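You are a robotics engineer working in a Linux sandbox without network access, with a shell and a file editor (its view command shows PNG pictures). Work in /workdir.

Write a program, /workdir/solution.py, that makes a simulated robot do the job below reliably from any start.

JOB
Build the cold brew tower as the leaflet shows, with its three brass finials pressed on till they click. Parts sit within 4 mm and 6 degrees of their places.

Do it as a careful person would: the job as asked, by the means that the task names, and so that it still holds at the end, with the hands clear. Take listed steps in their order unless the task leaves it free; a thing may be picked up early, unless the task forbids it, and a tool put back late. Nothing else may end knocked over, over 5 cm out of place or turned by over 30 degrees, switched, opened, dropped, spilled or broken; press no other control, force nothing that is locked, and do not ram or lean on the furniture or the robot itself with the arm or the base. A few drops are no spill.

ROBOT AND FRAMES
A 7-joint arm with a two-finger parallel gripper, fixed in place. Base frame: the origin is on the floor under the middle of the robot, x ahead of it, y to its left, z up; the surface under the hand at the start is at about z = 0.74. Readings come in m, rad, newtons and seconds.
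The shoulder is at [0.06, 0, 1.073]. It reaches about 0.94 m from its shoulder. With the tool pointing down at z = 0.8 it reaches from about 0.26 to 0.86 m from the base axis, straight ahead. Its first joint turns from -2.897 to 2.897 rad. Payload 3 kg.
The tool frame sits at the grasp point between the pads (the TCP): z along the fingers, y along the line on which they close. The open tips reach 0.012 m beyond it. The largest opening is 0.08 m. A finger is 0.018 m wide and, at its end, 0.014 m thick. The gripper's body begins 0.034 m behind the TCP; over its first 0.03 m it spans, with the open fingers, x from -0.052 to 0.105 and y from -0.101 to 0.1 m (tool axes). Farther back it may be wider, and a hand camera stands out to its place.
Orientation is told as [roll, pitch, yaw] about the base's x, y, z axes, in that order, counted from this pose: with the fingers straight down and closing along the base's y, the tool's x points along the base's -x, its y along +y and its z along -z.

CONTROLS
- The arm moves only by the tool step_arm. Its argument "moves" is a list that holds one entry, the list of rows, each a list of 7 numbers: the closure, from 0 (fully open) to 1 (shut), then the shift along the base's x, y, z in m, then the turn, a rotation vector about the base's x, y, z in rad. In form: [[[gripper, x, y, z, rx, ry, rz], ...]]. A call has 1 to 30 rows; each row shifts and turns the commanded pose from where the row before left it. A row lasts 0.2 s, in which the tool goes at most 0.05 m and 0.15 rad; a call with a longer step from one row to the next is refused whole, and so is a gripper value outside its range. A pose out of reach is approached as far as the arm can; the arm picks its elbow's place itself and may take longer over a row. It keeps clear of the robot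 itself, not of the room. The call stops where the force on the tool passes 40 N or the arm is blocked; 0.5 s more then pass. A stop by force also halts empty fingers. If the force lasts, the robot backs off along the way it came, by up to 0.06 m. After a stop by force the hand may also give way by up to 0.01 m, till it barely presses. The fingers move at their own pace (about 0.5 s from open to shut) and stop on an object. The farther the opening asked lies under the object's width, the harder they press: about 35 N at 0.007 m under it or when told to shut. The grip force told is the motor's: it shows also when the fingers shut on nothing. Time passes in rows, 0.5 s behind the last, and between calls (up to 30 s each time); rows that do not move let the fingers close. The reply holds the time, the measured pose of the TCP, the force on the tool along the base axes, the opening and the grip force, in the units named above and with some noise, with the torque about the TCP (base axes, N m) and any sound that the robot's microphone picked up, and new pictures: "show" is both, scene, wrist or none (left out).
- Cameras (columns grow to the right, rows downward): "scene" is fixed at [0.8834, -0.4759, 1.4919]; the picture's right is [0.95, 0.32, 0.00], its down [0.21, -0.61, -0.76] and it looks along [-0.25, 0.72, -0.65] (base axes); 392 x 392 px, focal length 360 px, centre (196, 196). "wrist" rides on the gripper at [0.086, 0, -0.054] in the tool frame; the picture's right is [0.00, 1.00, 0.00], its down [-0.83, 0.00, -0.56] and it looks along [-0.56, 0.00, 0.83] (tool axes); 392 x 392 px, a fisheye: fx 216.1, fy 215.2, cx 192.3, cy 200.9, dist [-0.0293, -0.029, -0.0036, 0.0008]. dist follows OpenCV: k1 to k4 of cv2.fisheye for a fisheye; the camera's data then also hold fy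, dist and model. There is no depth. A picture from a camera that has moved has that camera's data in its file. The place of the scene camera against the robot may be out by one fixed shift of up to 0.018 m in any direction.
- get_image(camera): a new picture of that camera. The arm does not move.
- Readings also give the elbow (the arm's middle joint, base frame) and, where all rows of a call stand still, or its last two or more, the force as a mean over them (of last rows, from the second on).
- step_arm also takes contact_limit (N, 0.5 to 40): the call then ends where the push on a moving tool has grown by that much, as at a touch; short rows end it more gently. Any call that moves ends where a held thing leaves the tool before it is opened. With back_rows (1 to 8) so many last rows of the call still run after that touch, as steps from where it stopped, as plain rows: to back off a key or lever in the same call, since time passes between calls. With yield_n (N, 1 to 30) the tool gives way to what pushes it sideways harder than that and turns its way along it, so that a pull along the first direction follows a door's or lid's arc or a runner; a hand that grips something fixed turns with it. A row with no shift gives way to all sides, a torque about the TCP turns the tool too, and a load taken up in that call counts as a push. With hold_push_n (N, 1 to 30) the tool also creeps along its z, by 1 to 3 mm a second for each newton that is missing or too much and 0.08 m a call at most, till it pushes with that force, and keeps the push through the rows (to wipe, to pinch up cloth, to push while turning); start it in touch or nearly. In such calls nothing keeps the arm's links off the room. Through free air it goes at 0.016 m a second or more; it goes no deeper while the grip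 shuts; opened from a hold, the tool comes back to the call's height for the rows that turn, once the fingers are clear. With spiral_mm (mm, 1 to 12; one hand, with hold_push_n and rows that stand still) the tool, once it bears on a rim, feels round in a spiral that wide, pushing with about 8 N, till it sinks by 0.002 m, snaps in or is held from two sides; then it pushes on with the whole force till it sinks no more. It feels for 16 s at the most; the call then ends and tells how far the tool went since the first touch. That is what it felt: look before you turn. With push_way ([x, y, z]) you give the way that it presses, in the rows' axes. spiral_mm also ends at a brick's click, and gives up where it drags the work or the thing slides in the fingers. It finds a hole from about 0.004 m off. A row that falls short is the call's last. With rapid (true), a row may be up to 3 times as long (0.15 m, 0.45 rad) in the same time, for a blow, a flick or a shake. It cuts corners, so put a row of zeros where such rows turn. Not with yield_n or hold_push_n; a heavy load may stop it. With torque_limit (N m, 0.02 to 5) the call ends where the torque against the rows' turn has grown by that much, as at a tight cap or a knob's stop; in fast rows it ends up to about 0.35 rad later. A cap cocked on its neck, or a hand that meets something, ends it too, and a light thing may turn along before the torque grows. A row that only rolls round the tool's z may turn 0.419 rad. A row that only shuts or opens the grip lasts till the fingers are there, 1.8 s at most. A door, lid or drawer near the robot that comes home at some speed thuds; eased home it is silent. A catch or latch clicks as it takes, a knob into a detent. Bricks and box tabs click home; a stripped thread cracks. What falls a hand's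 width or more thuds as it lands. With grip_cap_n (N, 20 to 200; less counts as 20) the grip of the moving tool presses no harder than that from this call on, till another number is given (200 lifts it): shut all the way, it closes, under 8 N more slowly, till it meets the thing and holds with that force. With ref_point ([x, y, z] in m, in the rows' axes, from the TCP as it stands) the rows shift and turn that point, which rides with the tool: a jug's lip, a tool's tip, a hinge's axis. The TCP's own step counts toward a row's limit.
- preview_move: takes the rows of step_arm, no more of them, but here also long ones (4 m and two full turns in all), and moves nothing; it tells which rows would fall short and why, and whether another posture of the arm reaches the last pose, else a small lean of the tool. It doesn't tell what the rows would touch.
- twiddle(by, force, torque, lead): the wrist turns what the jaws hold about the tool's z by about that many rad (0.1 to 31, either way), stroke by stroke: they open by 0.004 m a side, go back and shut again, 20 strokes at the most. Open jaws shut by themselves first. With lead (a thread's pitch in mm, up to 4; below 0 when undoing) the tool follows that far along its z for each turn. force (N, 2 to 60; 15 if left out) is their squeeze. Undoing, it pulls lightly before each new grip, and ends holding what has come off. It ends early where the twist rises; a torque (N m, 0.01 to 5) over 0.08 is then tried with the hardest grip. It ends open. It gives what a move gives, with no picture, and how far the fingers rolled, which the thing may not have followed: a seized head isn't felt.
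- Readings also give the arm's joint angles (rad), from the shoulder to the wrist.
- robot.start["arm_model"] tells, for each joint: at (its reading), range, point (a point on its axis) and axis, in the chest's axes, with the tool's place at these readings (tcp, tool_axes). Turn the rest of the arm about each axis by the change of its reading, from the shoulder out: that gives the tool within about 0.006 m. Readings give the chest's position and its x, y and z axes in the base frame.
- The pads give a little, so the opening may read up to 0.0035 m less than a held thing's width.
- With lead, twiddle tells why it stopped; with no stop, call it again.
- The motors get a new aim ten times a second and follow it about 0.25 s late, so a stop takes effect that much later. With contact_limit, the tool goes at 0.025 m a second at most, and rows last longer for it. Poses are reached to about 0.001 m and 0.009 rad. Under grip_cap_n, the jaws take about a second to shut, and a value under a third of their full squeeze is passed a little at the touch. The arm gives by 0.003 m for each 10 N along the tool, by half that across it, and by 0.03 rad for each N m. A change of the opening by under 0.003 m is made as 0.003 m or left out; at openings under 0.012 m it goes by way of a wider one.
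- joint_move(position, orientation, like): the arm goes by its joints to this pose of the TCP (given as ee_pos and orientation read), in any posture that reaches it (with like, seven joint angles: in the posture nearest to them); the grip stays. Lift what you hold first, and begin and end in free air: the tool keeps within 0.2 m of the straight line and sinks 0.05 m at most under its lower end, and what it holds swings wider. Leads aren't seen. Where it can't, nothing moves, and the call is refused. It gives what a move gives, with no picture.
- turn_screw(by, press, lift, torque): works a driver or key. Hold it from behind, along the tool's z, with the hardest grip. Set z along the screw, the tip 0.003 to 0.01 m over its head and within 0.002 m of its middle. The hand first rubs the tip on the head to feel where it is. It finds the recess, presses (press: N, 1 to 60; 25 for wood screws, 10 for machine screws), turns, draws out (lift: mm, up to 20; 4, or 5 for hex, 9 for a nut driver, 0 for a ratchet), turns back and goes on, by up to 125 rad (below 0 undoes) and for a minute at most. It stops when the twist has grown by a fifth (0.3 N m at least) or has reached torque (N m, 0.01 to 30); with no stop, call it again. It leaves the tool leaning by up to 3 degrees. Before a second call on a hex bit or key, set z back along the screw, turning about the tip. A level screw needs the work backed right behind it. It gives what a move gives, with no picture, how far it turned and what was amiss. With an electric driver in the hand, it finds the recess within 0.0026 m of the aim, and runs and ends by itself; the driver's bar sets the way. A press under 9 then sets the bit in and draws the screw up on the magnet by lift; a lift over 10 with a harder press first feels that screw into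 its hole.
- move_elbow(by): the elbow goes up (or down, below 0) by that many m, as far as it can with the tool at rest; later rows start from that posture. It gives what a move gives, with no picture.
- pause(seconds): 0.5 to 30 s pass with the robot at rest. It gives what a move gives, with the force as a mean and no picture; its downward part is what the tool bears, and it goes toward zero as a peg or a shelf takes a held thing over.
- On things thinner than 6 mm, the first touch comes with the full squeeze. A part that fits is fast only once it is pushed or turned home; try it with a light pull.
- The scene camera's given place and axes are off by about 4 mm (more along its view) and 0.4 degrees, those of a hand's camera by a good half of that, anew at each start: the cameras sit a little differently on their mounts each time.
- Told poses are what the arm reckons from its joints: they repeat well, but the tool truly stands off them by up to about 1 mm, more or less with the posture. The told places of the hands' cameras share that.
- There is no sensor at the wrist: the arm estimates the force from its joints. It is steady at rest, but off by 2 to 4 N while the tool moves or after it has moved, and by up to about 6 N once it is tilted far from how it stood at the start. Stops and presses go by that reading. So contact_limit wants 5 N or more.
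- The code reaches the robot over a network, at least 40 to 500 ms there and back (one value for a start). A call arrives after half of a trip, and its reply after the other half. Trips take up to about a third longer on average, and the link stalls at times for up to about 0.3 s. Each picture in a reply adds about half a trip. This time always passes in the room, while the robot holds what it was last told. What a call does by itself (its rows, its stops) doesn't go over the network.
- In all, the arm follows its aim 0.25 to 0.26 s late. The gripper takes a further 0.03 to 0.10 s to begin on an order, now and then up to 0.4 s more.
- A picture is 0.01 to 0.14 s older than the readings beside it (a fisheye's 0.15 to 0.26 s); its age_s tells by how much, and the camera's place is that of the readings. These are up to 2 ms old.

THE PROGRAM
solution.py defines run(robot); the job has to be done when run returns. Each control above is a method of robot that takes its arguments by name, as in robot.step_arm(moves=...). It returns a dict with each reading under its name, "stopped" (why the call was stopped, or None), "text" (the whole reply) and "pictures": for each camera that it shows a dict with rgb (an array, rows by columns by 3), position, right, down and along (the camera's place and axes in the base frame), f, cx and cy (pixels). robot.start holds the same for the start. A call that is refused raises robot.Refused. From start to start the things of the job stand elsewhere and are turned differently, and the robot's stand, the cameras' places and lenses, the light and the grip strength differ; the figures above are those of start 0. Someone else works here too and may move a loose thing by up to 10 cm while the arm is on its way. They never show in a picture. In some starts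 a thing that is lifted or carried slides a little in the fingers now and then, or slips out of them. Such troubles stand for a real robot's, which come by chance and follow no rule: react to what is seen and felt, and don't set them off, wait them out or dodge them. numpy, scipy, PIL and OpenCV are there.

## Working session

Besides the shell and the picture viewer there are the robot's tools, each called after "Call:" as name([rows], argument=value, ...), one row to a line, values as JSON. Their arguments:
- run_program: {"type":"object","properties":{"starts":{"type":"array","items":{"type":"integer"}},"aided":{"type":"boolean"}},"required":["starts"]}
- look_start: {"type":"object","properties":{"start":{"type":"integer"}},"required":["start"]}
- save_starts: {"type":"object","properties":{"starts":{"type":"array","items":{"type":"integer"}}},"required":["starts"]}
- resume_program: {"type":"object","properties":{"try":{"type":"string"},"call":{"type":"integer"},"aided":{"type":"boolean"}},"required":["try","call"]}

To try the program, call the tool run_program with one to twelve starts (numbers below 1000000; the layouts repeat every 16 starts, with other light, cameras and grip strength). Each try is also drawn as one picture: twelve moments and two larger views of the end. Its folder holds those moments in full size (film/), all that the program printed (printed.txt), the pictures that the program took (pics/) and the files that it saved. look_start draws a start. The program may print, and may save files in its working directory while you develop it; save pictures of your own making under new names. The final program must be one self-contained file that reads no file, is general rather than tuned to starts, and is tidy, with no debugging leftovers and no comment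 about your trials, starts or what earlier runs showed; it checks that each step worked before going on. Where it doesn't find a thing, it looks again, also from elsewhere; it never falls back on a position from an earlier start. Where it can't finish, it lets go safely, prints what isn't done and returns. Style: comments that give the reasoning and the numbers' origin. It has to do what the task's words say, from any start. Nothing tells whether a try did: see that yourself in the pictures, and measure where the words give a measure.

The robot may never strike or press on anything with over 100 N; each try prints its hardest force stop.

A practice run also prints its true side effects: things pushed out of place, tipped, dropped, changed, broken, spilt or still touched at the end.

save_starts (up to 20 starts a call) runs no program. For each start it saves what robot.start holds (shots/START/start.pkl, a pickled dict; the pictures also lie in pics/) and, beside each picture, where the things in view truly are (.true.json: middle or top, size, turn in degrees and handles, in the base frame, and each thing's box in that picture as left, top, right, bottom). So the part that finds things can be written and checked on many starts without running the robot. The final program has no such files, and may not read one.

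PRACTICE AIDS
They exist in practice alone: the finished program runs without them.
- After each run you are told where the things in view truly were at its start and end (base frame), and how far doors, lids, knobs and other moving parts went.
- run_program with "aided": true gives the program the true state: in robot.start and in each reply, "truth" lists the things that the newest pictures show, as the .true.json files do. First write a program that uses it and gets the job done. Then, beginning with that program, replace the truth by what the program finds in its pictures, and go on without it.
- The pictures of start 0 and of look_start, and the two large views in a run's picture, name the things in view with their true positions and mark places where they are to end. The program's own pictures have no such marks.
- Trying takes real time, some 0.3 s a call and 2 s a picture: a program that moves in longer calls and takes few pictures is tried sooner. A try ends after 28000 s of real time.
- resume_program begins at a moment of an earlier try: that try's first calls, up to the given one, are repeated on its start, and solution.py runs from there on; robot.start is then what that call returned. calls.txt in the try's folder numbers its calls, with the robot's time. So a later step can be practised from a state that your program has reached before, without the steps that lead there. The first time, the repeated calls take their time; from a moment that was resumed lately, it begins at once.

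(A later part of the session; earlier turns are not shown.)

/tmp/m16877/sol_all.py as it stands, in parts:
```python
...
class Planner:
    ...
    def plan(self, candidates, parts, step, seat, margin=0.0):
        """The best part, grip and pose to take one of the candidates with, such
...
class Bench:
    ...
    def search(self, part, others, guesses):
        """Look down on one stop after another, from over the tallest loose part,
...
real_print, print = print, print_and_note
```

View /tmp/n171.png

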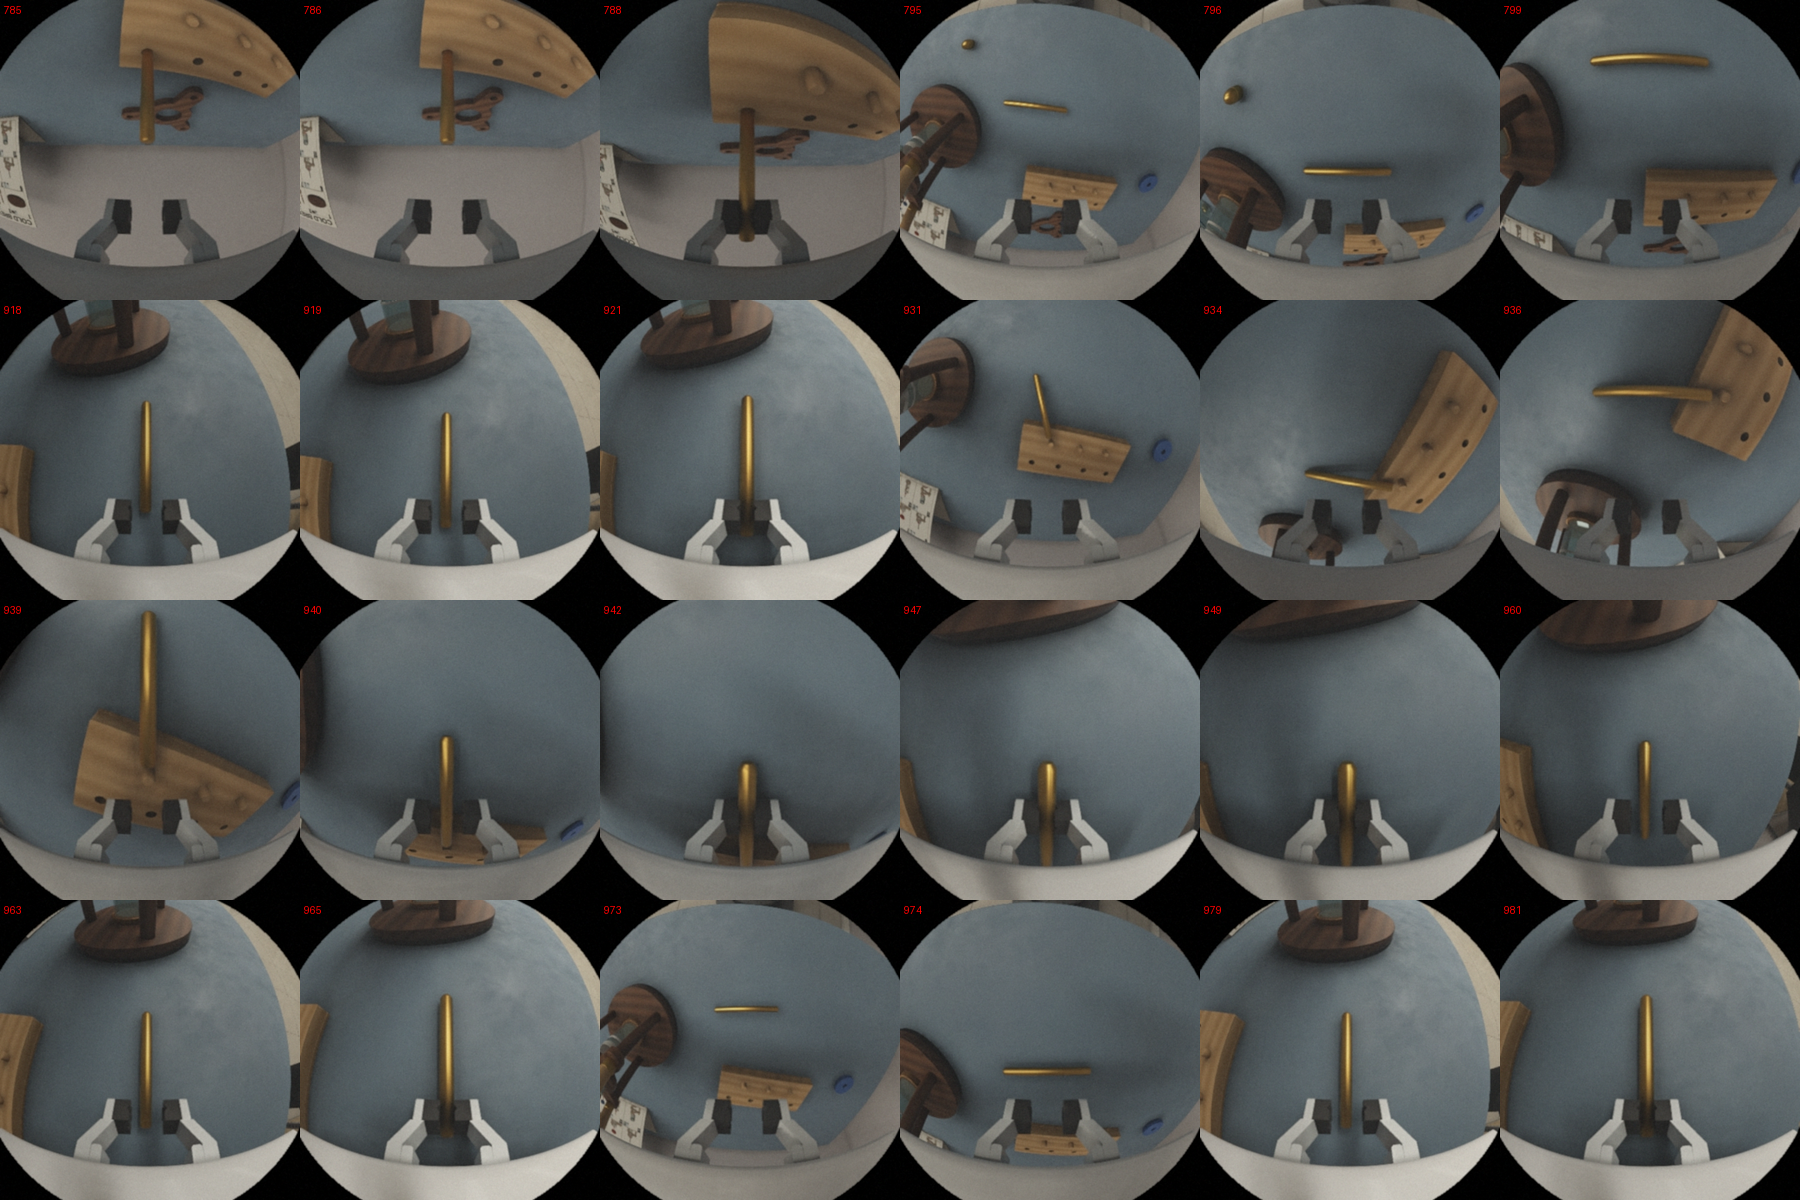

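```bash
cd /workdir; cat > dev/t91.py <<'E'
import glob,re,collections
rows=[]
for f in sorted(glob.glob('runs/*/notes.txt')):
    run=f.split('/')[1]
    if int(run[:3])<29: continue
    L=open(f).read().split('\n')
    lying=set(); cur=None
    for l in L:
        m=re.search(r'again close (.*?) \[.*lean ([\d.]+)',l)
        if m and float(m[2])>1: lying.add(m[1])
        m=re.search(r'plan (.*?) r ([\d.]+) twist (\S+) pitch (\S+) lower (\S+)',l)
        if m: plan=m.groups()
        m=re.search(r'^\s*(\d+) gripped (.*?) (0\.\d+) ([\d.]+)',l)
        if m:
            cur=dict(run=run,kind=m[2],t=int(m[1]),open=float(m[3]),pitch=float(plan[3]),lower=float(plan[4]),lying=m[2] in lying,out='?')
            rows.append(cur)
        if cur and cur['out']=='?':
            if 'DROP' in l: cur['out']='devdrop'
            elif 'left the tool' in l and 'stopped' in l: cur['out']='slip'; cur['dt']=int(l.split()[0])-cur['t']
            elif 'slipped' in l: cur['out']='slip'; cur['dt']=-1
            elif ' placed ' in l: cur['out']='ok'
        if cur and '=== ' in l and 'park' not in l and cur['out']=='ok': lying.discard(cur['kind'])
c=collections.defaultdict(collections.Counter)
for r in rows:
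    c[(r['kind'],r['lying'], r['pitch'] if r['lying'] else None)][r['out']]+=1
for k in sorted(c,key=str): print(k,dict(c[k]))
print()
for r in rows:
    if r['kind']=='needle' and r['lying']: print(r)
E
python3 dev/t91.py
```

```text
('beech post', False, None) {'ok': 370, 'slip': 6, 'devdrop': 28}
('beech post', True, -0.73) {'ok': 4}
('beech post', True, -1.05) {'ok': 1}
('beech post', True, -1.31) {'ok': 1}
('beech post', True, -1.57) {'ok': 1}
('beech post', True, 0.0) {'ok': 7, 'slip': 1}
('beech post', True, 1.31) {'slip': 1, 'ok': 1}
('beech post', True, 1.57) {'ok': 1}
('blue lid', False, None) {'ok': 183, 'slip': 8, 'devdrop': 2}
('carafe', False, None) {'ok': 135, 'slip': 6, 'devdrop': 17}
('carafe', True, -0.73) {'ok': 2}
('carafe', True, 0.0) {'ok': 5}
('carafe', True, 1.31) {'ok': 3}
('carafe', True, 1.57) {'ok': 1}
('carafe', True, 2.09) {'ok': 1}
('coaster', False, None) {'ok': 143, 'slip': 2, 'devdrop': 19}
('filter', False, None) {'ok': 132, 'slip': 5, 'devdrop': 34}
('filter', True, -0.92) {'ok': 2, 'slip': 1}
('filter', True, -1.5) {'ok': 1}
('filter', True, 0.0) {'ok': 4, 'slip': 1}
('filter', True, 0.17) {'ok': 1}
('filter', True, 1.24) {'ok': 1}
('filter', True, 1.5) {'ok': 2}
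('finial', False, None) {'ok': 401, 'slip': 18, 'devdrop': 28, '?': 5}
('finial', True, -0.73) {'ok': 3}
('finial', True, 0.0) {'ok': 4}
('finial', True, 1.57) {'ok': 1}
('grounds glass', False, None) {'ok': 126, 'devdrop': 17, 'slip': 2}
('needle', False, None) {'ok': 107, 'devdrop': 25, 'slip': 5}
('needle', True, -0.73) {'ok': 4, 'slip': 2}
('needle', True, -0.76) {'ok': 1}
('needle', True, -0.87) {'ok': 2}
('needle', True, -0.94) {'ok': 1}
('needle', True, -0.98) {'ok': 1}
('needle', True, -1.0) {'ok': 1}
('needle', True, -1.05) {'ok': 2}
('needle', True, -1.31) {'ok': 4, 'slip': 1}
('needle', True, -1.32) {'slip': 1}
('needle', True, -1.51) {'ok': 1}
('needle', True, -1.57) {'ok': 2}
('needle', True, -1.59) {'ok': 1}
('needle', True, 0.45) {'ok': 1}
('needle', True, 1.83) {'ok': 1}
('red lid', False, None) {'ok': 124, 'devdrop': 13, 'slip': 3}
('shelf', False, None) {'ok': 254, 'slip': 14, 'devdrop': 39}
('walnut post', False, None) {'ok': 398, 'devdrop': 33, 'slip': 3}
('walnut post', True, -0.17) {'ok': 2}
('walnut post', True, -0.31) {'ok': 2}
('walnut post', True, -0.45) {'ok': 1}
('walnut post', True, -0.73) {'ok': 5}
('walnut post', True, -0.87) {'ok': 3}
('walnut post', True, -0.9) {'ok': 1}
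('walnut post', True, -0.96) {'ok': 1}
('walnut post', True, -1.57) {'ok': 1}
('walnut post', True, 0.0) {'ok': 4}
('walnut post', True, 1.31) {'ok': 2}
('walnut post', True, 1.48) {'ok': 2}
('walnut post', True, 1.57) {'ok': 3}
('walnut post', True, 2.09) {'ok': 1}
('water glass', False, None) {'ok': 162, 'slip': 4, 'devdrop': 12}
('water glass', True, -0.59) {'ok': 4}
('water glass', True, -0.73) {'slip': 1}
('water glass', True, -1.57) {'ok': 2}
('water glass', True, 0.0) {'ok': 5, 'slip': 1}
('water glass', True, 1.05) {'ok': 1}
('water glass', True, 2.09) {'ok': 1}
('water glass', True, 2.55) {'ok': 1}
('white lid', False, None) {'ok': 139, 'slip': 1, 'devdrop': 6}

{'run': '034_start214', 'kind': 'needle', 't': 1244, 'open': 0.0085, 'pitch': -1.05, 'lower': 0.0, 'lying': True, 'out': 'ok'}
{'run': '040_start110', 'kind': 'needle', 't': 1265, 'open': 0.0086, 'pitch': 1.83, 'lower': 0.03, 'lying': True, 'out': 'ok'}
{'run': '040_start110', 'kind': 'needle', 't': 1312, 'open': 0.009, 'pitch': -0.73, 'lower': 0.0, 'lying': True, 'out': 'ok'}
{'run': '043_start216', 'kind': 'needle', 't': 1218, 'open': 0.0092, 'pitch': -0.98, 'lower': 0.05, 'lying': True, 'out': 'ok'}
{'run': '043_start216', 'kind': 'needle', 't': 1257, 'open': 0.0092, 'pitch': -0.87, 'lower': 0.0, 'lying': True, 'out': 'ok'}
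{'run': '043_start217', 'kind': 'needle', 't': 1382, 'open': 0.009, 'pitch': -1.59, 'lower': 0.03, 'lying': True, 'out': 'ok'}
{'run': '043_start217', 'kind': 'needle', 't': 1419, 'open': 0.0093, 'pitch': -0.73, 'lower': 0.0, 'lying': True, 'out': 'slip', 'dt': 11}
{'run': '043_start217', 'kind': 'needle', 't': 1468, 'open': 0.009, 'pitch': -1.57, 'lower': 0.03, 'lying': True, 'out': 'ok'}
{'run': '043_start217', 'kind': 'needle', 't': 1501, 'open': 0.0093, 'pitch': -0.73, 'lower': 0.0, 'lying': True, 'out': 'slip', 'dt': 2}
{'run': '043_start217', 'kind': 'needle', 't': 1540, 'open': 0.0087, 'pitch': -1.31, 'lower': 0.0, 'lying': True, 'out': 'ok'}
{'run': '043_start219', 'kind': 'needle', 't': 1588, 'open': 0.0087, 'pitch': -1.05, 'lower': 0.0, 'lying': True, 'out': 'ok'}
{'run': '043_start221', 'kind': 'needle', 't': 1094, 'open': 0.0089, 'pitch': -1.51, 'lower': 0.05, 'lying': True, 'out': 'ok'}
{'run': '043_start221', 'kind': 'needle', 't': 1139, 'open': 0.0089, 'pitch': -0.73, 'lower': 0.0, 'lying': True, 'out': 'ok'}
{'run': '043_start222', 'kind': 'needle', 't': 1239, 'open': 0.0091, 'pitch': -1.0, 'lower': 0.05, 'lying': True, 'out': 'ok'}
{'run': '043_start222', 'kind': 'needle', 't': 1293, 'open': 0.0087, 'pitch': -0.73, 'lower': 0.0, 'lying': True, 'out': 'ok'}
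{'run': '043_start223', 'kind': 'needle', 't': 1333, 'open': 0.0084, 'pitch': -1.32, 'lower': 0.0, 'lying': True, 'out': 'slip', 'dt': 171}
{'run': '044_start220', 'kind': 'needle', 't': 1192, 'open': 0.0083, 'pitch': -0.76, 'lower': 0.0, 'lying': True, 'out': 'ok'}
{'run': '044_start223', 'kind': 'needle', 't': 1266, 'open': 0.0087, 'pitch': -1.31, 'lower': 0.0, 'lying': True, 'out': 'slip', 'dt': 18}
{'run': '044_start223', 'kind': 'needle', 't': 1320, 'open': 0.0095, 'pitch': 0.45, 'lower': 0.0, 'lying': True, 'out': 'ok'}
{'run': '044_start225', 'kind': 'needle', 't': 1440, 'open': 0.0087, 'pitch': -1.57, 'lower': 0.03, 'lying': True, 'out': 'ok'}
{'run': '044_start225', 'kind': 'needle', 't': 1472, 'open': 0.0087, 'pitch': -0.73, 'lower': 0.0, 'lying': True, 'out': 'ok'}
{'run': '044_start229', 'kind': 'needle', 't': 1236, 'open': 0.0086, 'pitch': -1.31, 'lower': 0.0, 'lying': True, 'out': 'ok'}
{'run': '044_start230', 'kind': 'needle', 't': 1249, 'open': 0.0085, 'pitch': -1.31, 'lower': 0.0, 'lying': True, 'out': 'ok'}
{'run': '044_start230', 'kind': 'needle', 't': 1534, 'open': 0.0087, 'pitch': -1.31, 'lower': 0.0, 'lying': True, 'out': 'ok'}
{'run': '044_start231', 'kind': 'needle', 't': 1327, 'open': 0.0092, 'pitch': -0.94, 'lower': 0.0, 'lying': True, 'out': 'ok'}
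{'run': '044_start235', 'kind': 'needle', 't': 1279, 'open': 0.0087, 'pitch': -0.87, 'lower': 0.0, 'lying': True, 'out': 'ok'}
```

```bash
cd /workdir; sed -n 1,260p src/f_plan.py
```

```text
# --------------------------------------------------------------------------
# The leaflet, and which part to take how.
# --------------------------------------------------------------------------

@dataclass
class Step:
    """One part to be set down.  Its gates are the heights of its foot over the
    seat at which it has to be lined up before it goes lower."""
    name: str
    kind: str
    hosts: tuple           # names of the parts that it sits on
    spot: tuple            # where its foot goes, in a host's frame
    gates: tuple
    caged: bool = False    # the hand has to reach down between the walnut posts
    guide: str = None      # a part to aim by where the host itself shows badly
    threads: str = None    # a rod that goes through its hole at the first gate
    place: Part = None     # the seat, if that is not on the tower

    def seat(self, tower):
        """The part as it is to rest; a shelf takes its turn from its three posts."""
        if self.place:
            return self.place
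        points = np.array([tower[name].point(self.spot) for name in self.hosts])
        middle, yaw = points.mean(0), tower["base"].yaw
        if len(points) == 3:
            yaw += np.mean(wrap(np.arctan2(*(points - middle)[:, 1::-1].T) - yaw, THIRDS[1]))
        return Part(self.kind, middle, turn(yaw), built=True)


def setting_down(place):
    """The step that sets a part on the table, or back into the rack."""
    return Step(f"{place.kind}, set aside", place.kind, (), (), (0.02 * place.racked,), place=place)


def leaflet_steps():
    """The leaflet's pictures 2 to 13.  Heights follow from the parts' sizes; the
    first gate of a caged part is where the hand's body passes the pins."""
    walnut, beech = (tuple(f"{wood} post {n}" for n in (1, 2, 3)) for wood in ("walnut", "beech"))
    return [*(Step(name, "walnut post", ("base",), (*way[:2] * PITCH, 0.010), (0.016,))
              for name, way in zip(walnut, heading(THIRDS))),
            Step("coaster", "coaster", ("base",), (0, 0, 0.022), (0.097, 0.004), caged=True),
            Step("carafe", "carafe", ("coaster",), (0, 0, 0.012), (0.057, 0.004), caged=True),
            Step("white lid", "white lid", ("carafe",), (0, 0, 0.066), (0.018, 0.006), caged=True),
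            Step("lower shelf", "shelf", walnut, (0, 0, 0.136), (0.026,)),
            Step("grounds glass", "grounds glass", ("lower shelf",), (0, 0, -0.008), (0.020,)),
            Step("filter", "filter", ("grounds glass",), (0, 0, 0.005), (0.051, 0.017)),
            Step("red lid", "red lid", ("grounds glass",), (0, 0, 0.050), (0.035, 0.006), threads="filter"),
            *(Step(name, "beech post", (under,), (0, 0, 0.148), (0.014,), guide="lower shelf")
              for name, under in zip(beech, walnut)),
            Step("upper shelf", "shelf", beech, (0, 0, 0.100), (0.022,)),
            *(Step(f"finial {n}", "finial", (under,), (0, 0, 0.112), (0.010,), guide="upper shelf")
              for n, under in enumerate(beech, 1)),
            Step("water glass", "water glass", ("upper shelf",), (0, 0, -0.008), (0.020,)),
            Step("needle", "needle", ("water glass",), (0, 0, 0.005), (0.070, 0.015)),
            Step("blue lid", "blue lid", ("water glass",), (0, 0, 0.069), (0.041, 0.006), threads="needle")]


PITCHES = np.radians([0, 10, -10, 18, -18, 26, -26, 34, -34, 42, -42, 50, -50])
# Over a lying part, and round a lying glass; with more, hand or finger meets the table.
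SLANTS = np.radians([0, 15, -15, 30, -30, 40, -40, 48, 56, 64])
ROLLS = (0.0, 0.2, -0.2, 0.38, -0.38)
STEEP = np.radians(22)    # with more tilt than this the camera sees the seat badly
HOVER = 0.012             # a part is looked at this far over each gate
SHOVE_RISE = 0.08         # before and after a shove the fingertips stand over the tallest loose part
# These have a broad, flat foot and room for a tilted hand beside them.  If one
# falls over, it is stood on the table and taken anew, which is more exact.
STANDING_UP = ("beech post", "filter", "carafe", "grounds glass", "water glass")
TIPPY = ("walnut post", "needle")    # too slim a foot to be stood on the table


def loose(kind, parts):
    return [part for part in parts if part.kind == kind and not part.built]


def without(parts, *some):
    return [part for part in parts if part not in some]


def is_at(part, seat, within):
    """Whether a loose part stands at its seat on the tower."""
    return seat.built and np.linalg.norm(part.at - seat.at) < within and not part.lying


def lift_for(part):
    """From the grip up to where the fingertips are over the part, and a part from
    the rack is out of its hole even if it has slid."""
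    return part.shape.width + 0.02 if part.lying else part.shape.overlap + 0.012 + 0.022 * part.racked


def grips_for(part, step):
    """All grips by which the part could be brought to the step's seat."""
    if part.lying and part.kind in STANDING_UP and not step.place:
        return []
    if part.lying:
        rolls = ROLLS if part.shape.clear else (0.0,)
        lowers = np.arange(0, part.shape.tips - 0.0015, 0.025 + 0.02 * part.shape.clear)
        return [Grip(part.kind, slant + lean, lower=lower, roll=roll)
                for roll, lower, slant, lean in product(rolls, lowers, SLANTS, (-part.lean, part.lean))]
    if step.caged:
        return [Grip(part.kind, 0.0, behind=0.003)]
    return [Grip(part.kind, pitch, arm) for pitch in PITCHES for arm in ((0, np.pi) if part.kind == "shelf" else (0,))]


class Planner:
    """Chooses parts, grips and spots.  Merits and costs count in metres of
    clearance, up to AMPLE, so a cost of 0.004 gives away a third of that."""

    def __init__(self, room, steps):
        self.room, self.steps = room, steps
        self.blocked = []    # poses that the fingers could not get down to

    def best_pose(self, grip, part, cylinders, rise, near=0.0):
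        """The tool's pose on the part with the most room, and its merit."""
        balls, best = hand_balls(grip.opening), (-np.inf, None)
        # On the tower and beside a lying part, the fingertips are meant to come
        # close over what the part rests on, so the room is judged from higher up.
        spare = 0.008 * part.built + 0.003 * part.lying
        for pose in sorted(grip.poses(part), key=lambda pose: abs(pose.twist - near)):
            cost = 0.0004 * abs(pose.twist - near)
            if AMPLE - cost <= best[0]:
                break
            room = min(self.room.shaft(pose.moved(spare * UP), rise, balls, cylinders), AMPLE)
            # What has stopped the fingers is not on the map, so the room counts less each time.
            room -= 0.004 * sum(pose.resembles(other) for other in self.blocked)
            if room >= TIGHT and room - cost > best[0]:
                best = room - cost, pose
        return best

    def seat_pose(self, grip, step, seat, cylinders, near=0.0):
        if step.caged:
            # The hand fits only with its camera in a gap and its back to a post,
            # turned by 0.03 in favour of its thicker end.
            poses = [grip.pose(seat, yaw) for yaw in seat.yaw + THIRDS + 0.03]
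            return AMPLE, min((pose for pose in poses if pose.possible()), key=lambda pose: abs(pose.twist - 0.3))
        return self.best_pose(replace(grip, roll=0.0), seat, cylinders, step.gates[0] + HOVER, near)

    def plan(self, candidates, parts, step, seat, margin=0.0):
        """The best part, grip and pose to take one of the candidates with, such
        that the same grip also serves at the seat.  None if there is none."""
        best = (-np.inf, None)
        for part in candidates:
            cylinders = cylinders_of(without(parts, part)) + [0, 0, margin, 0, margin]
            for grip in grips_for(part, step):
                # Upright grips hold best, and a shelf is best held under the camera.  A near
                # part goes first, and so does a post out of the rack, before it is knocked about.
                cost = (0.008 * abs(abs(grip.pitch) - seat.lean) + 0.015 * abs(grip.roll) + 0.001 * grip.arm
                        + 0.05 * grip.lower + (0.03 if part.racked else 0.008 * apart(part.at, seat.at)))
                if AMPLE - cost <= best[0]:
                    continue
                if is_at(part, seat, 0.01):
                    merit, pose = self.seat_pose(grip, step, replace(seat, at=part.at), cylinders)
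                else:
                    merit, pose = self.best_pose(grip, part, cylinders, lift_for(part))
                if merit - cost > best[0]:
                    merit = min(merit, self.seat_pose(grip, step, seat, cylinders)[0])
                if merit - cost > best[0]:
                    best = merit - cost, (part, grip, pose)
        return best[1]

    def lifting(self, part, parts):
        """The grips that can at least lift the part from among the others."""
        cylinders = cylinders_of(without(parts, part))
        return (grip for grip in grips_for(part, setting_down(part))
                if self.best_pose(grip, part, cylinders, lift_for(part))[1])

    def foreseen(self, tower):
        """The tower as it will stand in the end."""
        tower = dict(tower)
        for step in self.steps:
            if step.name not in tower:
                tower[step.name] = step.seat(tower)
        return tower

    def ease(self, point, cylinders):
        """How easy it is to get at a point: tall things and a long reach hinder."""
        x, y, r, _, top = cylinders.T
        gaps = np.hypot(point[0] - x, point[1] - y) - r - 0.5 * (top - TABLE)
        border = min(self.room.from_edge(point[None])[0], self.room.from_leaflet(point[None])[0])
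        return min(gaps.min(), border - 0.08, 0.06) - max(abs(polar(point)[0] - 0.55) - 0.15, 0)

    def shifts(self, part, cylinders):
        """Ways and lengths by which the part can slide to an easier place, best first."""
        own = part.cylinders()
        at_its_height = (cylinders[:, 3] < own[:, 4].max()) & (cylinders[:, 4] > part.lowest + 0.002)
        x, y, r, _, _ = cylinders[at_its_height].T[:, :, None]

        def gap(shift):
            return (np.hypot(own[:, 0] + shift[0] - x, own[:, 1] + shift[1] - y) - own[:, 2] - r).min(initial=0.004)

        gains = [(self.ease(part.middle + length * way, cylinders) - self.ease(part.middle, cylinders), way, length)
                 for way in heading(np.arange(24) * np.pi / 12) for length in (0.03, 0.06, 0.1)
                 if all(gap(along * way) > gap(0 * way) - 0.002 for along in np.arange(0.01, length + 0.01, 0.01))]
        return [shift for gain, *shift in sorted(gains, key=lambda gain: -gain[0]) if gain > 0.004]

    def shoving(self, part, parts):
        """For a part that no grip can take: the poses from which and to which the
        shut fingertips push it to an easier place.  If its middle is out of their
        reach, they push with their edge, or swing a lying rod round by one end.
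        None if there are no such poses."""
        others, own = cylinders_of(without(parts, part)), part.cylinders()
        beside = others[(others[:, 3] < part.lowest + 0.01) & (others[:, 4] > part.lowest + 0.003)]
        for side, (way, length) in product((0, 0.65, -0.65, 1, -1), self.shifts(part, others)):
            across = cross(way, UP)
            crosswise = part.lying and abs(way @ part.axes[:, 2]) < 0.5    # else the fingers would slide along it
            touch = part.middle + side * max(0.35 * part.shape.height * crosswise, 0.011) * across
            along, aside = ((own[:, :2] - touch[:2]) @ np.c_[way[:2], across[:2]]).T
            rear = (own[:, 2] - along)[np.abs(aside) < own[:, 2] + 0.009].max() + 0.009    # half a fingertip
            if distance_to(touch + (span(0.006, 0.006)[:, None] - rear) * way, beside).min(initial=1) < 0.012:
                continue
            for pitch, twist in product((0, -0.35, 0.5, 0.8, 1.05), sorted(np.arange(-4, 9) * np.pi / 8, key=abs)):
                pose = facing(np.r_[touch[:2], part.lowest + 0.003 + tips_under_pads(pitch)] - rear * way, twist, pitch)
                pose = pose.moved(-0.003 * pose.axes[:, 2])
                # Fingers that hang far over the part would jam it against the table.
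                if pitch * heading(pose.yaw) @ way <= 0.55 and (stroke := self.stroke(pose, way, length, own, others)):
                    return stroke
        return None

    def stroke(self, touch, way, length, own, others):
        """The ends of a push that meets the part (own) at the pose touch; None if the
        hand cannot come down behind it, or would brush the others."""
        balls, end = hand_balls(0.0), touch.moved(length * way)
        if self.room.shaft(end, SHOVE_RISE, balls, others) < 0.002:
            return None
        for back in np.arange(0.006, 0.05, 0.006):
            start = touch.moved(-back * way)
            if self.room.shaft(start, SHOVE_RISE, balls, own) > 0.003:
                clear = all(self.room.shaft(start.moved(along * way), SHOVE_RISE * (along == 0), balls, others) > 0.002
                            for along in np.arange(0, back + length, 0.01))
                return (start, end) if clear else None
        return None

    def free_spots(self, part, cylinders, size):
        """The roomiest spots within easy reach, near ones first, 4 cm apart."""
        cells = self.room.cells[::10, ::10].reshape(-1, 3)
        border = np.minimum(self.room.from_edge(cells) - 0.02, self.room.from_leaflet(cells))
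        room = np.minimum(distance_to(cells, cylinders), border) - size
        reach = np.hypot(*(cells - SHOULDER)[:, :2].T)
        merit = np.minimum(room, 0.07) - 0.03 * np.hypot(*(cells - part.at)[:, :2].T)
        usable, spots = np.flatnonzero((room > 0.015) & (reach > 0.38) & (reach < 0.74)), []
        for cell in cells[usable[np.argsort(-merit[usable])]]:
            if len(spots) < 25 and all(apart(cell, spot) > 0.039 for spot in spots):
                spots.append(cell)
        return spots

    def parking(self, part, parts, tower):
        """The step that moves the part to a spot where it is easy to take when the
        tower stands; a lying part that cannot be stood up is laid down there.
        None if it cannot be moved."""
        now = cylinders_of(without(parts, part))
        later = np.vstack([now, cylinders_of(self.foreseen(tower).values())])
        grips = {replace(grip, roll=0.0) for grip in self.lifting(part, parts)}
        fallen = cylinders_of(other for other in without(parts, part) if other.lying)
        kept_free = np.vstack([later, fallen + [0, 0, 0.1, 0, 0]])    # these will need room for a tilted hand
        stands = part.kind in STANDING_UP or not (part.lying or part.kind in TIPPY)
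        leans = [0.0] * stands + list(part.shape.lies[:1]) * bool(part.lying or not stands)
        for lean in leans if grips else ():
            size = part.shape.height / 2 if lean else part.shape.radius
            turns = np.arange(4) * (np.pi / 2 if lean else np.pi / 6) if lean or part.kind == "shelf" else (0.0,)
```

```bash
cd /workdir; grep -n "class Grip" -A75 src/*.py | cut -d- -f3- | head -130; grep -n "def tips_under_pads" -A8 src/*.py; grep -n '"needle"' src/a_shapes.py; grep -n "class Shape" -A50 src/a_shapes.py | head -90
```

```text
src/d_room.py:306:class Grip:
    """How the tool stands to a part while that is upright.  arm is, for a shelf,
    the angle of the gripped arm from the tool's yaw.  Round parts are taken at
    their middle, or with the TCP a little behind it; a lying one maybe lower
    down than usual, or with the tool rolled round it."""
    kind: str
    pitch: float
    arm: float = 0.0
    behind: float = 0.0
    lower: float = 0.0
    roll: float = 0.0

    @property
    def opening(self):
        """5 mm a side to come straight down with, for which rolled jaws open wider."""
        return SHAPES[self.kind].width + 0.010 + 0.028 * abs(self.roll)

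    @property
    def hold(self):
        """Height of the pads' middle over the part's foot: as low as the fingertips
        may go, with the end that is nearer to the palm still 3 mm from it."""
        shape, cos, sin = SHAPES[self.kind], np.cos(self.pitch), abs(np.sin(self.pitch))
        by_palm = [(top if cos > 0 else bottom) - (0.035 - r * sin) / cos for _, _, r, bottom, top in shape.solid]
        return (max if cos > 0 else min)(shape.tips + tips_under_pads(self.pitch) - self.lower, *by_palm)

    def pose(self, part, yaw):
        """The tool's pose for this grip on the part."""
        pads = part.point([0, 0, self.hold]) + self.behind * heading(yaw)
        pose = Pose(pads, yaw, self.pitch + lean_toward(part, yaw), self.roll)
        if part.lying:    # the fingertips, 0.015 thick, stay 1 mm over what it lies on
            tips = tips_under_pads(pose.pitch) * np.cos(self.roll) + (self.opening / 2 + 0.015) * abs(np.sin(self.roll))
            back = UP - np.tan(self.roll) * heading(yaw + np.pi / 2)
            pose = pose.moved(max(part.lowest + 0.001 + tips - pose.tcp[2], 0) * back)
        if self.kind == "shelf":
            pose = pose.moved(0.053 * heading(yaw + self.arm))    # between the ring and the arm's hole
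        return pose.moved(-0.003 * pose.axes[:, 2])    # the middle of the pads lies so far beyond the TCP

    def poses(self, part):
        """From all sides that the part allows; for a round one every 10 degrees."""
        if part.lying:
            yaws = part.yaw + np.array([0, np.pi])
        elif self.kind == "shelf":
            yaws = part.yaw + THIRDS - self.arm
        else:
            yaws = polar(part.at)[1] + np.arange(-10, 20) * np.pi / 18
        return [self.pose(part, yaw) for yaw in yaws]


def tips_under_pads(pitch):
    """The fingertips end 0.0097 beyond the middle of the pads and are 0.018 wide."""
    return 0.0097 * abs(np.cos(pitch)) + 0.009 * abs(np.sin(pitch))


def lean_toward(part, yaw):
    """The pitch that a tool with this yaw needs to follow a lying part's lean."""
    return np.arctan2(part.axes[:, 2] @ heading(yaw), part.axes[2, 2]) if part.lying else 0.0


def in_tool(part, tcp, axes):
    return replace(part, at=(part.at - tcp) @ axes, axes=axes.T @ part.axes)


def in_room(held, tcp, axes):
    return replace(held, at=tcp + axes @ held.at, axes=axes @ held.axes)

src/d_room.py:354:def tips_under_pads(pitch):
src/d_room.py-355-    """The fingertips end 0.0097 beyond the middle of the pads and are 0.018 wide."""
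src/d_room.py-356-    return 0.0097 * abs(np.cos(pitch)) + 0.009 * abs(np.sin(pitch))
src/d_room.py-357-
src/d_room.py-358-
src/d_room.py-359-def lean_toward(part, yaw):
src/d_room.py-360-    """The pitch that a tool with this yaw needs to follow a lying part's lean."""
src/d_room.py-361-    return np.arctan2(part.axes[:, 2] @ heading(yaw), part.axes[2, 2]) if part.lying else 0.0
src/d_room.py-362-
198:               + [("needle", (0.075, 0.025, 0.006))])
207:    "needle": Shape(0.105, [(0, 0, PIN, 0.0023, 0.104), (0, 0, 0.003, 0, 0.105)],
85:class Shape:
86-    """What a kind of part looks like, what room it takes and how it is held."""
87-    height: float
88-    solid: list          # upright cylinders (x, y, r, bottom, top)
89-    edges: list = ()     # sharp edges, as (points, tangents)
90-    walls: list = ()     # cylinders (x, y, r, bottom, top) seen by their sides
91-    domes: list = ()     # half balls (x, y, r, z of the middle)
92-    width: float = 0.0   # between the pads
93-    tips: float = 0.0    # height of the fingertips over the part's foot
94-    clear: bool = False  # glass hides nothing behind it
95-    lies: tuple = ()     # the leans at which it can lie on its side; flat parts do not
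96-    fallen: object = None    # the shape that it then shows, if that is another
97-
98-    @property
99-    def overlap(self):
100-        """How far the fingers reach down it, and so how far it can slide and still be held."""
101-        return self.height - self.tips
102-
103-    @property
104-    def radius(self):
105-        return max(np.hypot(x, y) + r for x, y, r, _, _ in self.solid)
106-
107-    def outline(self, eye):
108-        """Points and tangents of all edges and silhouettes seen from eye."""
109-        curves = list(self.edges)
110-        for x, y, r, bottom, top in self.walls:
111-            toward = np.arctan2(eye[1] - y, eye[0] - x)
112-            if apart(eye, (x, y)) > 1.3 * r:
113-                aside = np.arccos(r / apart(eye, (x, y)))
114-                for side in heading([toward - aside, toward + aside]) * r + [x, y, 0]:
115-                    curves.append(segment(side + bottom * UP, side + top * UP))
116-        for x, y, r, z in self.domes:
117-            sight = eye - [x, y, z]
118-            distance = np.linalg.norm(sight)
119-            axes = np.linalg.svd(sight[None])[2][[1, 2, 0]]
120-            points, tangents = ring(r * np.sqrt(1 - (r / distance) ** 2), 0)
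121-            points = points @ axes + sight * (r / distance) ** 2
122-            upper = points[:, 2] > 0
123-            curves.append((points[upper] + [x, y, z], tangents[upper] @ axes))
124-        return np.vstack([c[0] for c in curves]), np.vstack([c[1] for c in curves])
125-
126-
127-def post_shape(tenon, sleeve, shoulder, top):
128-    """A wooden body with a tenon or a brass sleeve below and a chamfered pin on top.
129-    It is held by the top 18 mm of its wood, which keeps the palm over the pin."""
130-    walls = [(0, 0, POST, tenon, shoulder), (0, 0, PIN, shoulder, top - 0.0015)]
131-    rings = {(POST, tenon), (POST, sleeve), (POST, shoulder), (PIN, shoulder), (PIN, top - 0.0015), (0.0034, top)}
132-    if tenon:
133-        walls.append((0, 0, PIN, 0.001, tenon))
134-        rings.add((PIN, 0.001))
135-    return Shape(top, walls + [(0, 0, 0.0034, 0, top)], [ring(*size) for size in sorted(rings)], walls,
```

```bash
cd /workdir; awk '/=== needle/,/=== blue lid/' runs/043_start217/notes.txt | grep -v "locate\|rated" | cut -c1-200 | head -80; echo; awk '/=== needle/,/=== blue lid/' runs/044_start223/notes.txt | grep -v "locate\|rated" | cut -c1-200 | head -50
```

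```text
 1328 === needle (call 551)
 1328 plan needle r 0.79 twist 0.00 pitch 0.00 lower 0.00
 1344 gripped needle 0.0096 23.7 servo 1.1 0.5
 1344   ref    needle        sup 0.59 d [ 0.5 -0.1  0.4] [0. 0. 0.]
 1346   !! DROP needle 6 [0.533 0.513 0.84 ] thud 0.0
 1351   !! the held thing left the tool {} [ 0.85  0.58 -0.03  1.56  0.03  1.   -0.  ]
PRINT needle: the needle slipped out of the fingers
 1356 again needle [0.493 0.516 0.745] lean 1.57 sup 0.63
 1367 again close needle [0.492 0.514 0.745] lean 1.59 yaw 0.19 sup 0.68 T post [0.582, 0.313, 0.831] 0
 1367 === park needle [0.408 0.493 0.745] 1.5708
 1367 plan needle r 0.63 twist -0.68 pitch -1.59 lower 0.03
 1382 gripped needle 0.009 23.6 servo 0.5
 1382   ref    needle        sup 0.46 d [-0.2 -0.4 -0.1] [ 0. -0. -0.]
 1391 elbow 0.0489 0.0061 [-0.037 -0.026  0.038  0.001 -0.033  0.005  0.026] [-0.007  0.045  0.156] None
 1396   hand   needle        sup 0.00 d [-0.   0.7 -0. ] [0. 0. 0.] pts [20, 20, 17, 12, 8]
 1398 miss [ 0.576 -0.557  2.416]
 1400 down stopped in row 5:  [ 0.664 -0.229  0.854] [-0.5, 1.1, 0.3]
 1401   hand   needle        sup 0.00 d [-0.  -0.1  0. ] [0. 0. 0.] pts [20, 20, 18, 13, 9]
 1406   placed needle        sup 0.60 d [0.4 1.9 0.1] [-0. -0.  0.]
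 1406   free   needle        sup 0.41 d [-0.3  0.   2.3] [-2.  8.  0.]
 1406 plan needle r 0.60 twist 1.51 pitch -0.73 lower 0.00
 1411 elbow 0.0683 0.0018 [-0.01  -0.049  0.012 -0.026 -0.006  0.011  0.001] [0.008 0.453 0.4  ] None
 1419 gripped needle 0.0093 23.8 servo 0.6
 1419   ref    needle        sup 0.56 d [-0.1  0.2  0. ] [-0.  0.  0.]
 1430   !! stopped in row 7: the held thing left the tool; the commanded pose is now the measured one {'heard': 'thud, thud'} [ 0.61  0.29  0.28  2.32  0.49  0.   -0.64]
PRINT needle: the needle slipped out of the fingers
 1438 again needle [0.496 0.511 0.745] lean 1.57 sup 0.75
 1443 elbow 0.0274 0.0011 [-0.006 -0.016  0.007  0.005 -0.005  0.001 -0.001] [0.202 0.146 0.3  ] None
 1451 again close needle [0.494 0.51  0.745] lean 1.57 yaw 1.19 sup 0.68 T post [0.582, 0.313, 0.831] 0
 1451 === park needle [0.448 0.433 0.745] 1.5708
 1451 plan needle r 0.62 twist 0.32 pitch -1.57 lower 0.03
 1458 elbow 0.0338 0.0025 [-0.012 -0.02   0.019  0.002 -0.023  0.007  0.012] [-0.336  0.376  0.   ] None
 1468 gripped needle 0.009 23.9 servo 0.6
 1468   ref    needle        sup 0.55 d [-0.9 -0.6 -0.1] [ 0. -1.  0.]
 1474 elbow 0.0464 0.0062 [-0.037 -0.022  0.035  0.005 -0.037  0.001  0.023] [0.063 0.015 0.22 ] None
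 1479   hand   needle        sup 0.00 d [0.  0.8 0. ] [0. 0. 0.] pts [20, 20, 16, 11, 7]
 1481 miss [-0.524  0.646  2.22 ]
 1482 down stopped in row 4:  [-0.424  0.546  0.52 ] [1.0, 0.9, 0.0]
 1483   hand   needle        sup 0.00 d [-0.  -0.4  0. ] [0. 0. 0.] pts [23, 22, 19, 15, 11]
 1488   placed needle        sup 0.56 d [ 0.3 -1.5  0.1] [ 0. -0. -0.]
 1488   free   needle        sup 0.57 d [ 0.2 -1.5 -1. ] [  7. -19.  -0.]
 1488 plan needle r 0.59 twist 1.50 pitch -0.73 lower 0.00
 1493 elbow 0.0664 0.0026 [-0.013 -0.043  0.014 -0.032 -0.006  0.009 -0.002] [ 0.416 -0.133  0.4  ] None
 1501 gripped needle 0.0093 24.1 servo 0.5
 1501   ref    needle        sup 0.67 d [-0.  -0.2  0.3] [0. 1. 0.]
 1503   !! stopped in row 4: the held thing left the tool; the commanded pose is now the measured one {} [ 1.11  0.75  0.    1.82 -0.94  1.1  -0.61]
PRINT needle: the needle slipped out of the fingers
 1516 again needle [0.448 0.438 0.745] lean 1.57 sup 0.67
 1525 again close needle [0.449 0.439 0.745] lean 1.57 yaw -0.73 sup 0.78 T post [0.582, 0.313, 0.831] 0
 1525 plan needle r 0.59 twist -1.51 pitch -1.31 lower 0.00
 1540 gripped needle 0.0087 24.9 servo 0.5
 1540   ref    needle        sup 0.51 d [ 0.1 -0.5 -0.1] [-0. -0. -0.]
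 1563   hand   needle        sup 0.00 d [12.   0.8  0.7] [  -0. -139.    0.] pts [21, 21, 19, 41, 36]
 1563 SLID needle hand [-3.702  0.816 11.422] [21, 21, 19, 41, 36]
 1563   hover  water glass   sup 0.55 d [-2.  -0.5 -0.6] [0. 0. 0.]
 1566 miss [ 0.279 -0.33  71.722] servo 0.8 0.4
 1570 down  [-0.392  0.548 28.101] [-0.3, 3.5, -2.3]
 1571   hand   needle        sup 0.00 d [-0.  -0.5  0. ] [0. 0. 0.] pts [23, 36, 19, 29, 23]
 1571   hover  water glass   sup 0.42 d [ 1.1 -0.6 -0.4] [0. 0. 0.]
 1577 miss [-0.015  0.161 17.222] servo 1.1 0.6 0.5 0.2
 1580 down stopped in row 14: [-0.046 -0.271 -0.578] [0.1, 2.9, -1.2]
 1581   hand   needle        sup 0.00 d [ 0.   0.3 -0. ] [0. 0. 0.] pts [17, 25, 16, 17, 15]
 1587   placed needle        sup 0.63 d [ 0.1  0.1 -0.5] [-0.  0.  0.]
 1587   free   needle        sup 0.65 d [-0.1 -0.1 -0.6] [-2. -3. -0.]
 1587 === blue lid (call 660)

 1212 === needle (call 530)
 1212 plan needle r 0.75 twist 0.00 pitch 0.00 lower 0.00
 1225 gripped needle 0.0095 38.7 servo 0.4
 1225   ref    needle        sup 0.75 d [0.5 0.5 0.3] [-0.  0.  0.]
 1228   !! DROP needle 6 [0.351 0.625 0.839] thud 0.0
 1232   !! the held thing left the tool {} [ 0.91  0.57  0.28  1.61 -0.18  0.99  0.21]
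PRINT needle: the needle slipped out of the fingers
 1237 again needle [0.313 0.604 0.745] lean 1.57 sup 0.69
 1241 elbow 0.0461 0.0031 [-0.031 -0.035  0.035 -0.002 -0.019  0.005  0.015] [-0.378  0.351 -0.1  ] None
 1249 again close needle [0.314 0.602 0.745] lean 1.57 yaw 0.40 sup 0.87 T post [0.372, 0.385, 0.831] 0
 1249 plan needle r 0.62 twist -0.74 pitch -1.31 lower 0.00
 1266 gripped needle 0.0087 39.0 servo 0.5
 1266   ref    needle        sup 0.71 d [0.1 0.4 0.1] [ 0. -0. -0.]
 1284   !! stopped in row 3: the held thing left the tool; the commanded pose is now the measured one {'heard': 'thud'} [ 0.36  0.9   0.06  1.06  1.09  1.88 -2.09]
PRINT needle: the needle slipped out of the fingers
 1295 elbow 0.0422 0.0031 [ 0.025 -0.036 -0.031 -0.004  0.014  0.007 -0.01 ] [ 0.012 -0.113  0.6  ] None
 1298 again needle [0.584 0.452 0.792] lean 0.00 sup 0.85
 1307 again close needle [0.584 0.452 0.792] lean 0.00 yaw -0.00 sup 1.02 T post [0.486, 0.416, 0.831] 0
 1307 plan needle r 0.69 twist -0.35 pitch 0.45 lower 0.00
 1320 gripped needle 0.0095 39.2 servo 0.5
 1320   ref    needle        sup 0.65 d [ 0.2  0.1 -0.1] [ 0. -1. -0.]
 1332   hand   needle        sup 0.00 d [ 0.   0.3 -0. ] [0. 0. 0.] pts [4, 4, 1, -3]
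 1332   hover  water glass   sup 0.59 d [ 0.8 -0.1  0.5] [0. 0. 0.]
 1335 miss [-0.098  0.026 72.947] servo 1.1 0.1
 1338 down  [-0.114 -0.508 26.844] [0.0, 0.0, 0.9]
 1339   hand   needle        sup 0.00 d [ 0.   0.1 -0. ] [0. 0. 0.] pts [3, 3, 0, -9]
 1339   hover  water glass   sup 0.54 d [-0.4  0.1 -0.1] [0. 0. 0.]
 1342 miss [-0.058 -0.057 17.544] servo 0.7 0.1
 1345 down stopped in row 14: [-0.058  0.043  0.044] [0.5, 1.6, 1.0]
 1346   hand   needle        sup 0.00 d [-0. -0.  0.] [0. 0. 0.] pts [1, 1, -1, -6]
 1351   placed needle        sup 0.56 d [ 0. -0.  0.] [-0.  0. -0.]
 1351   free   needle        sup 0.61 d [-0.  -0.4  0.1] [-6.  0. -0.]
 1351 === blue lid (call 585)
```

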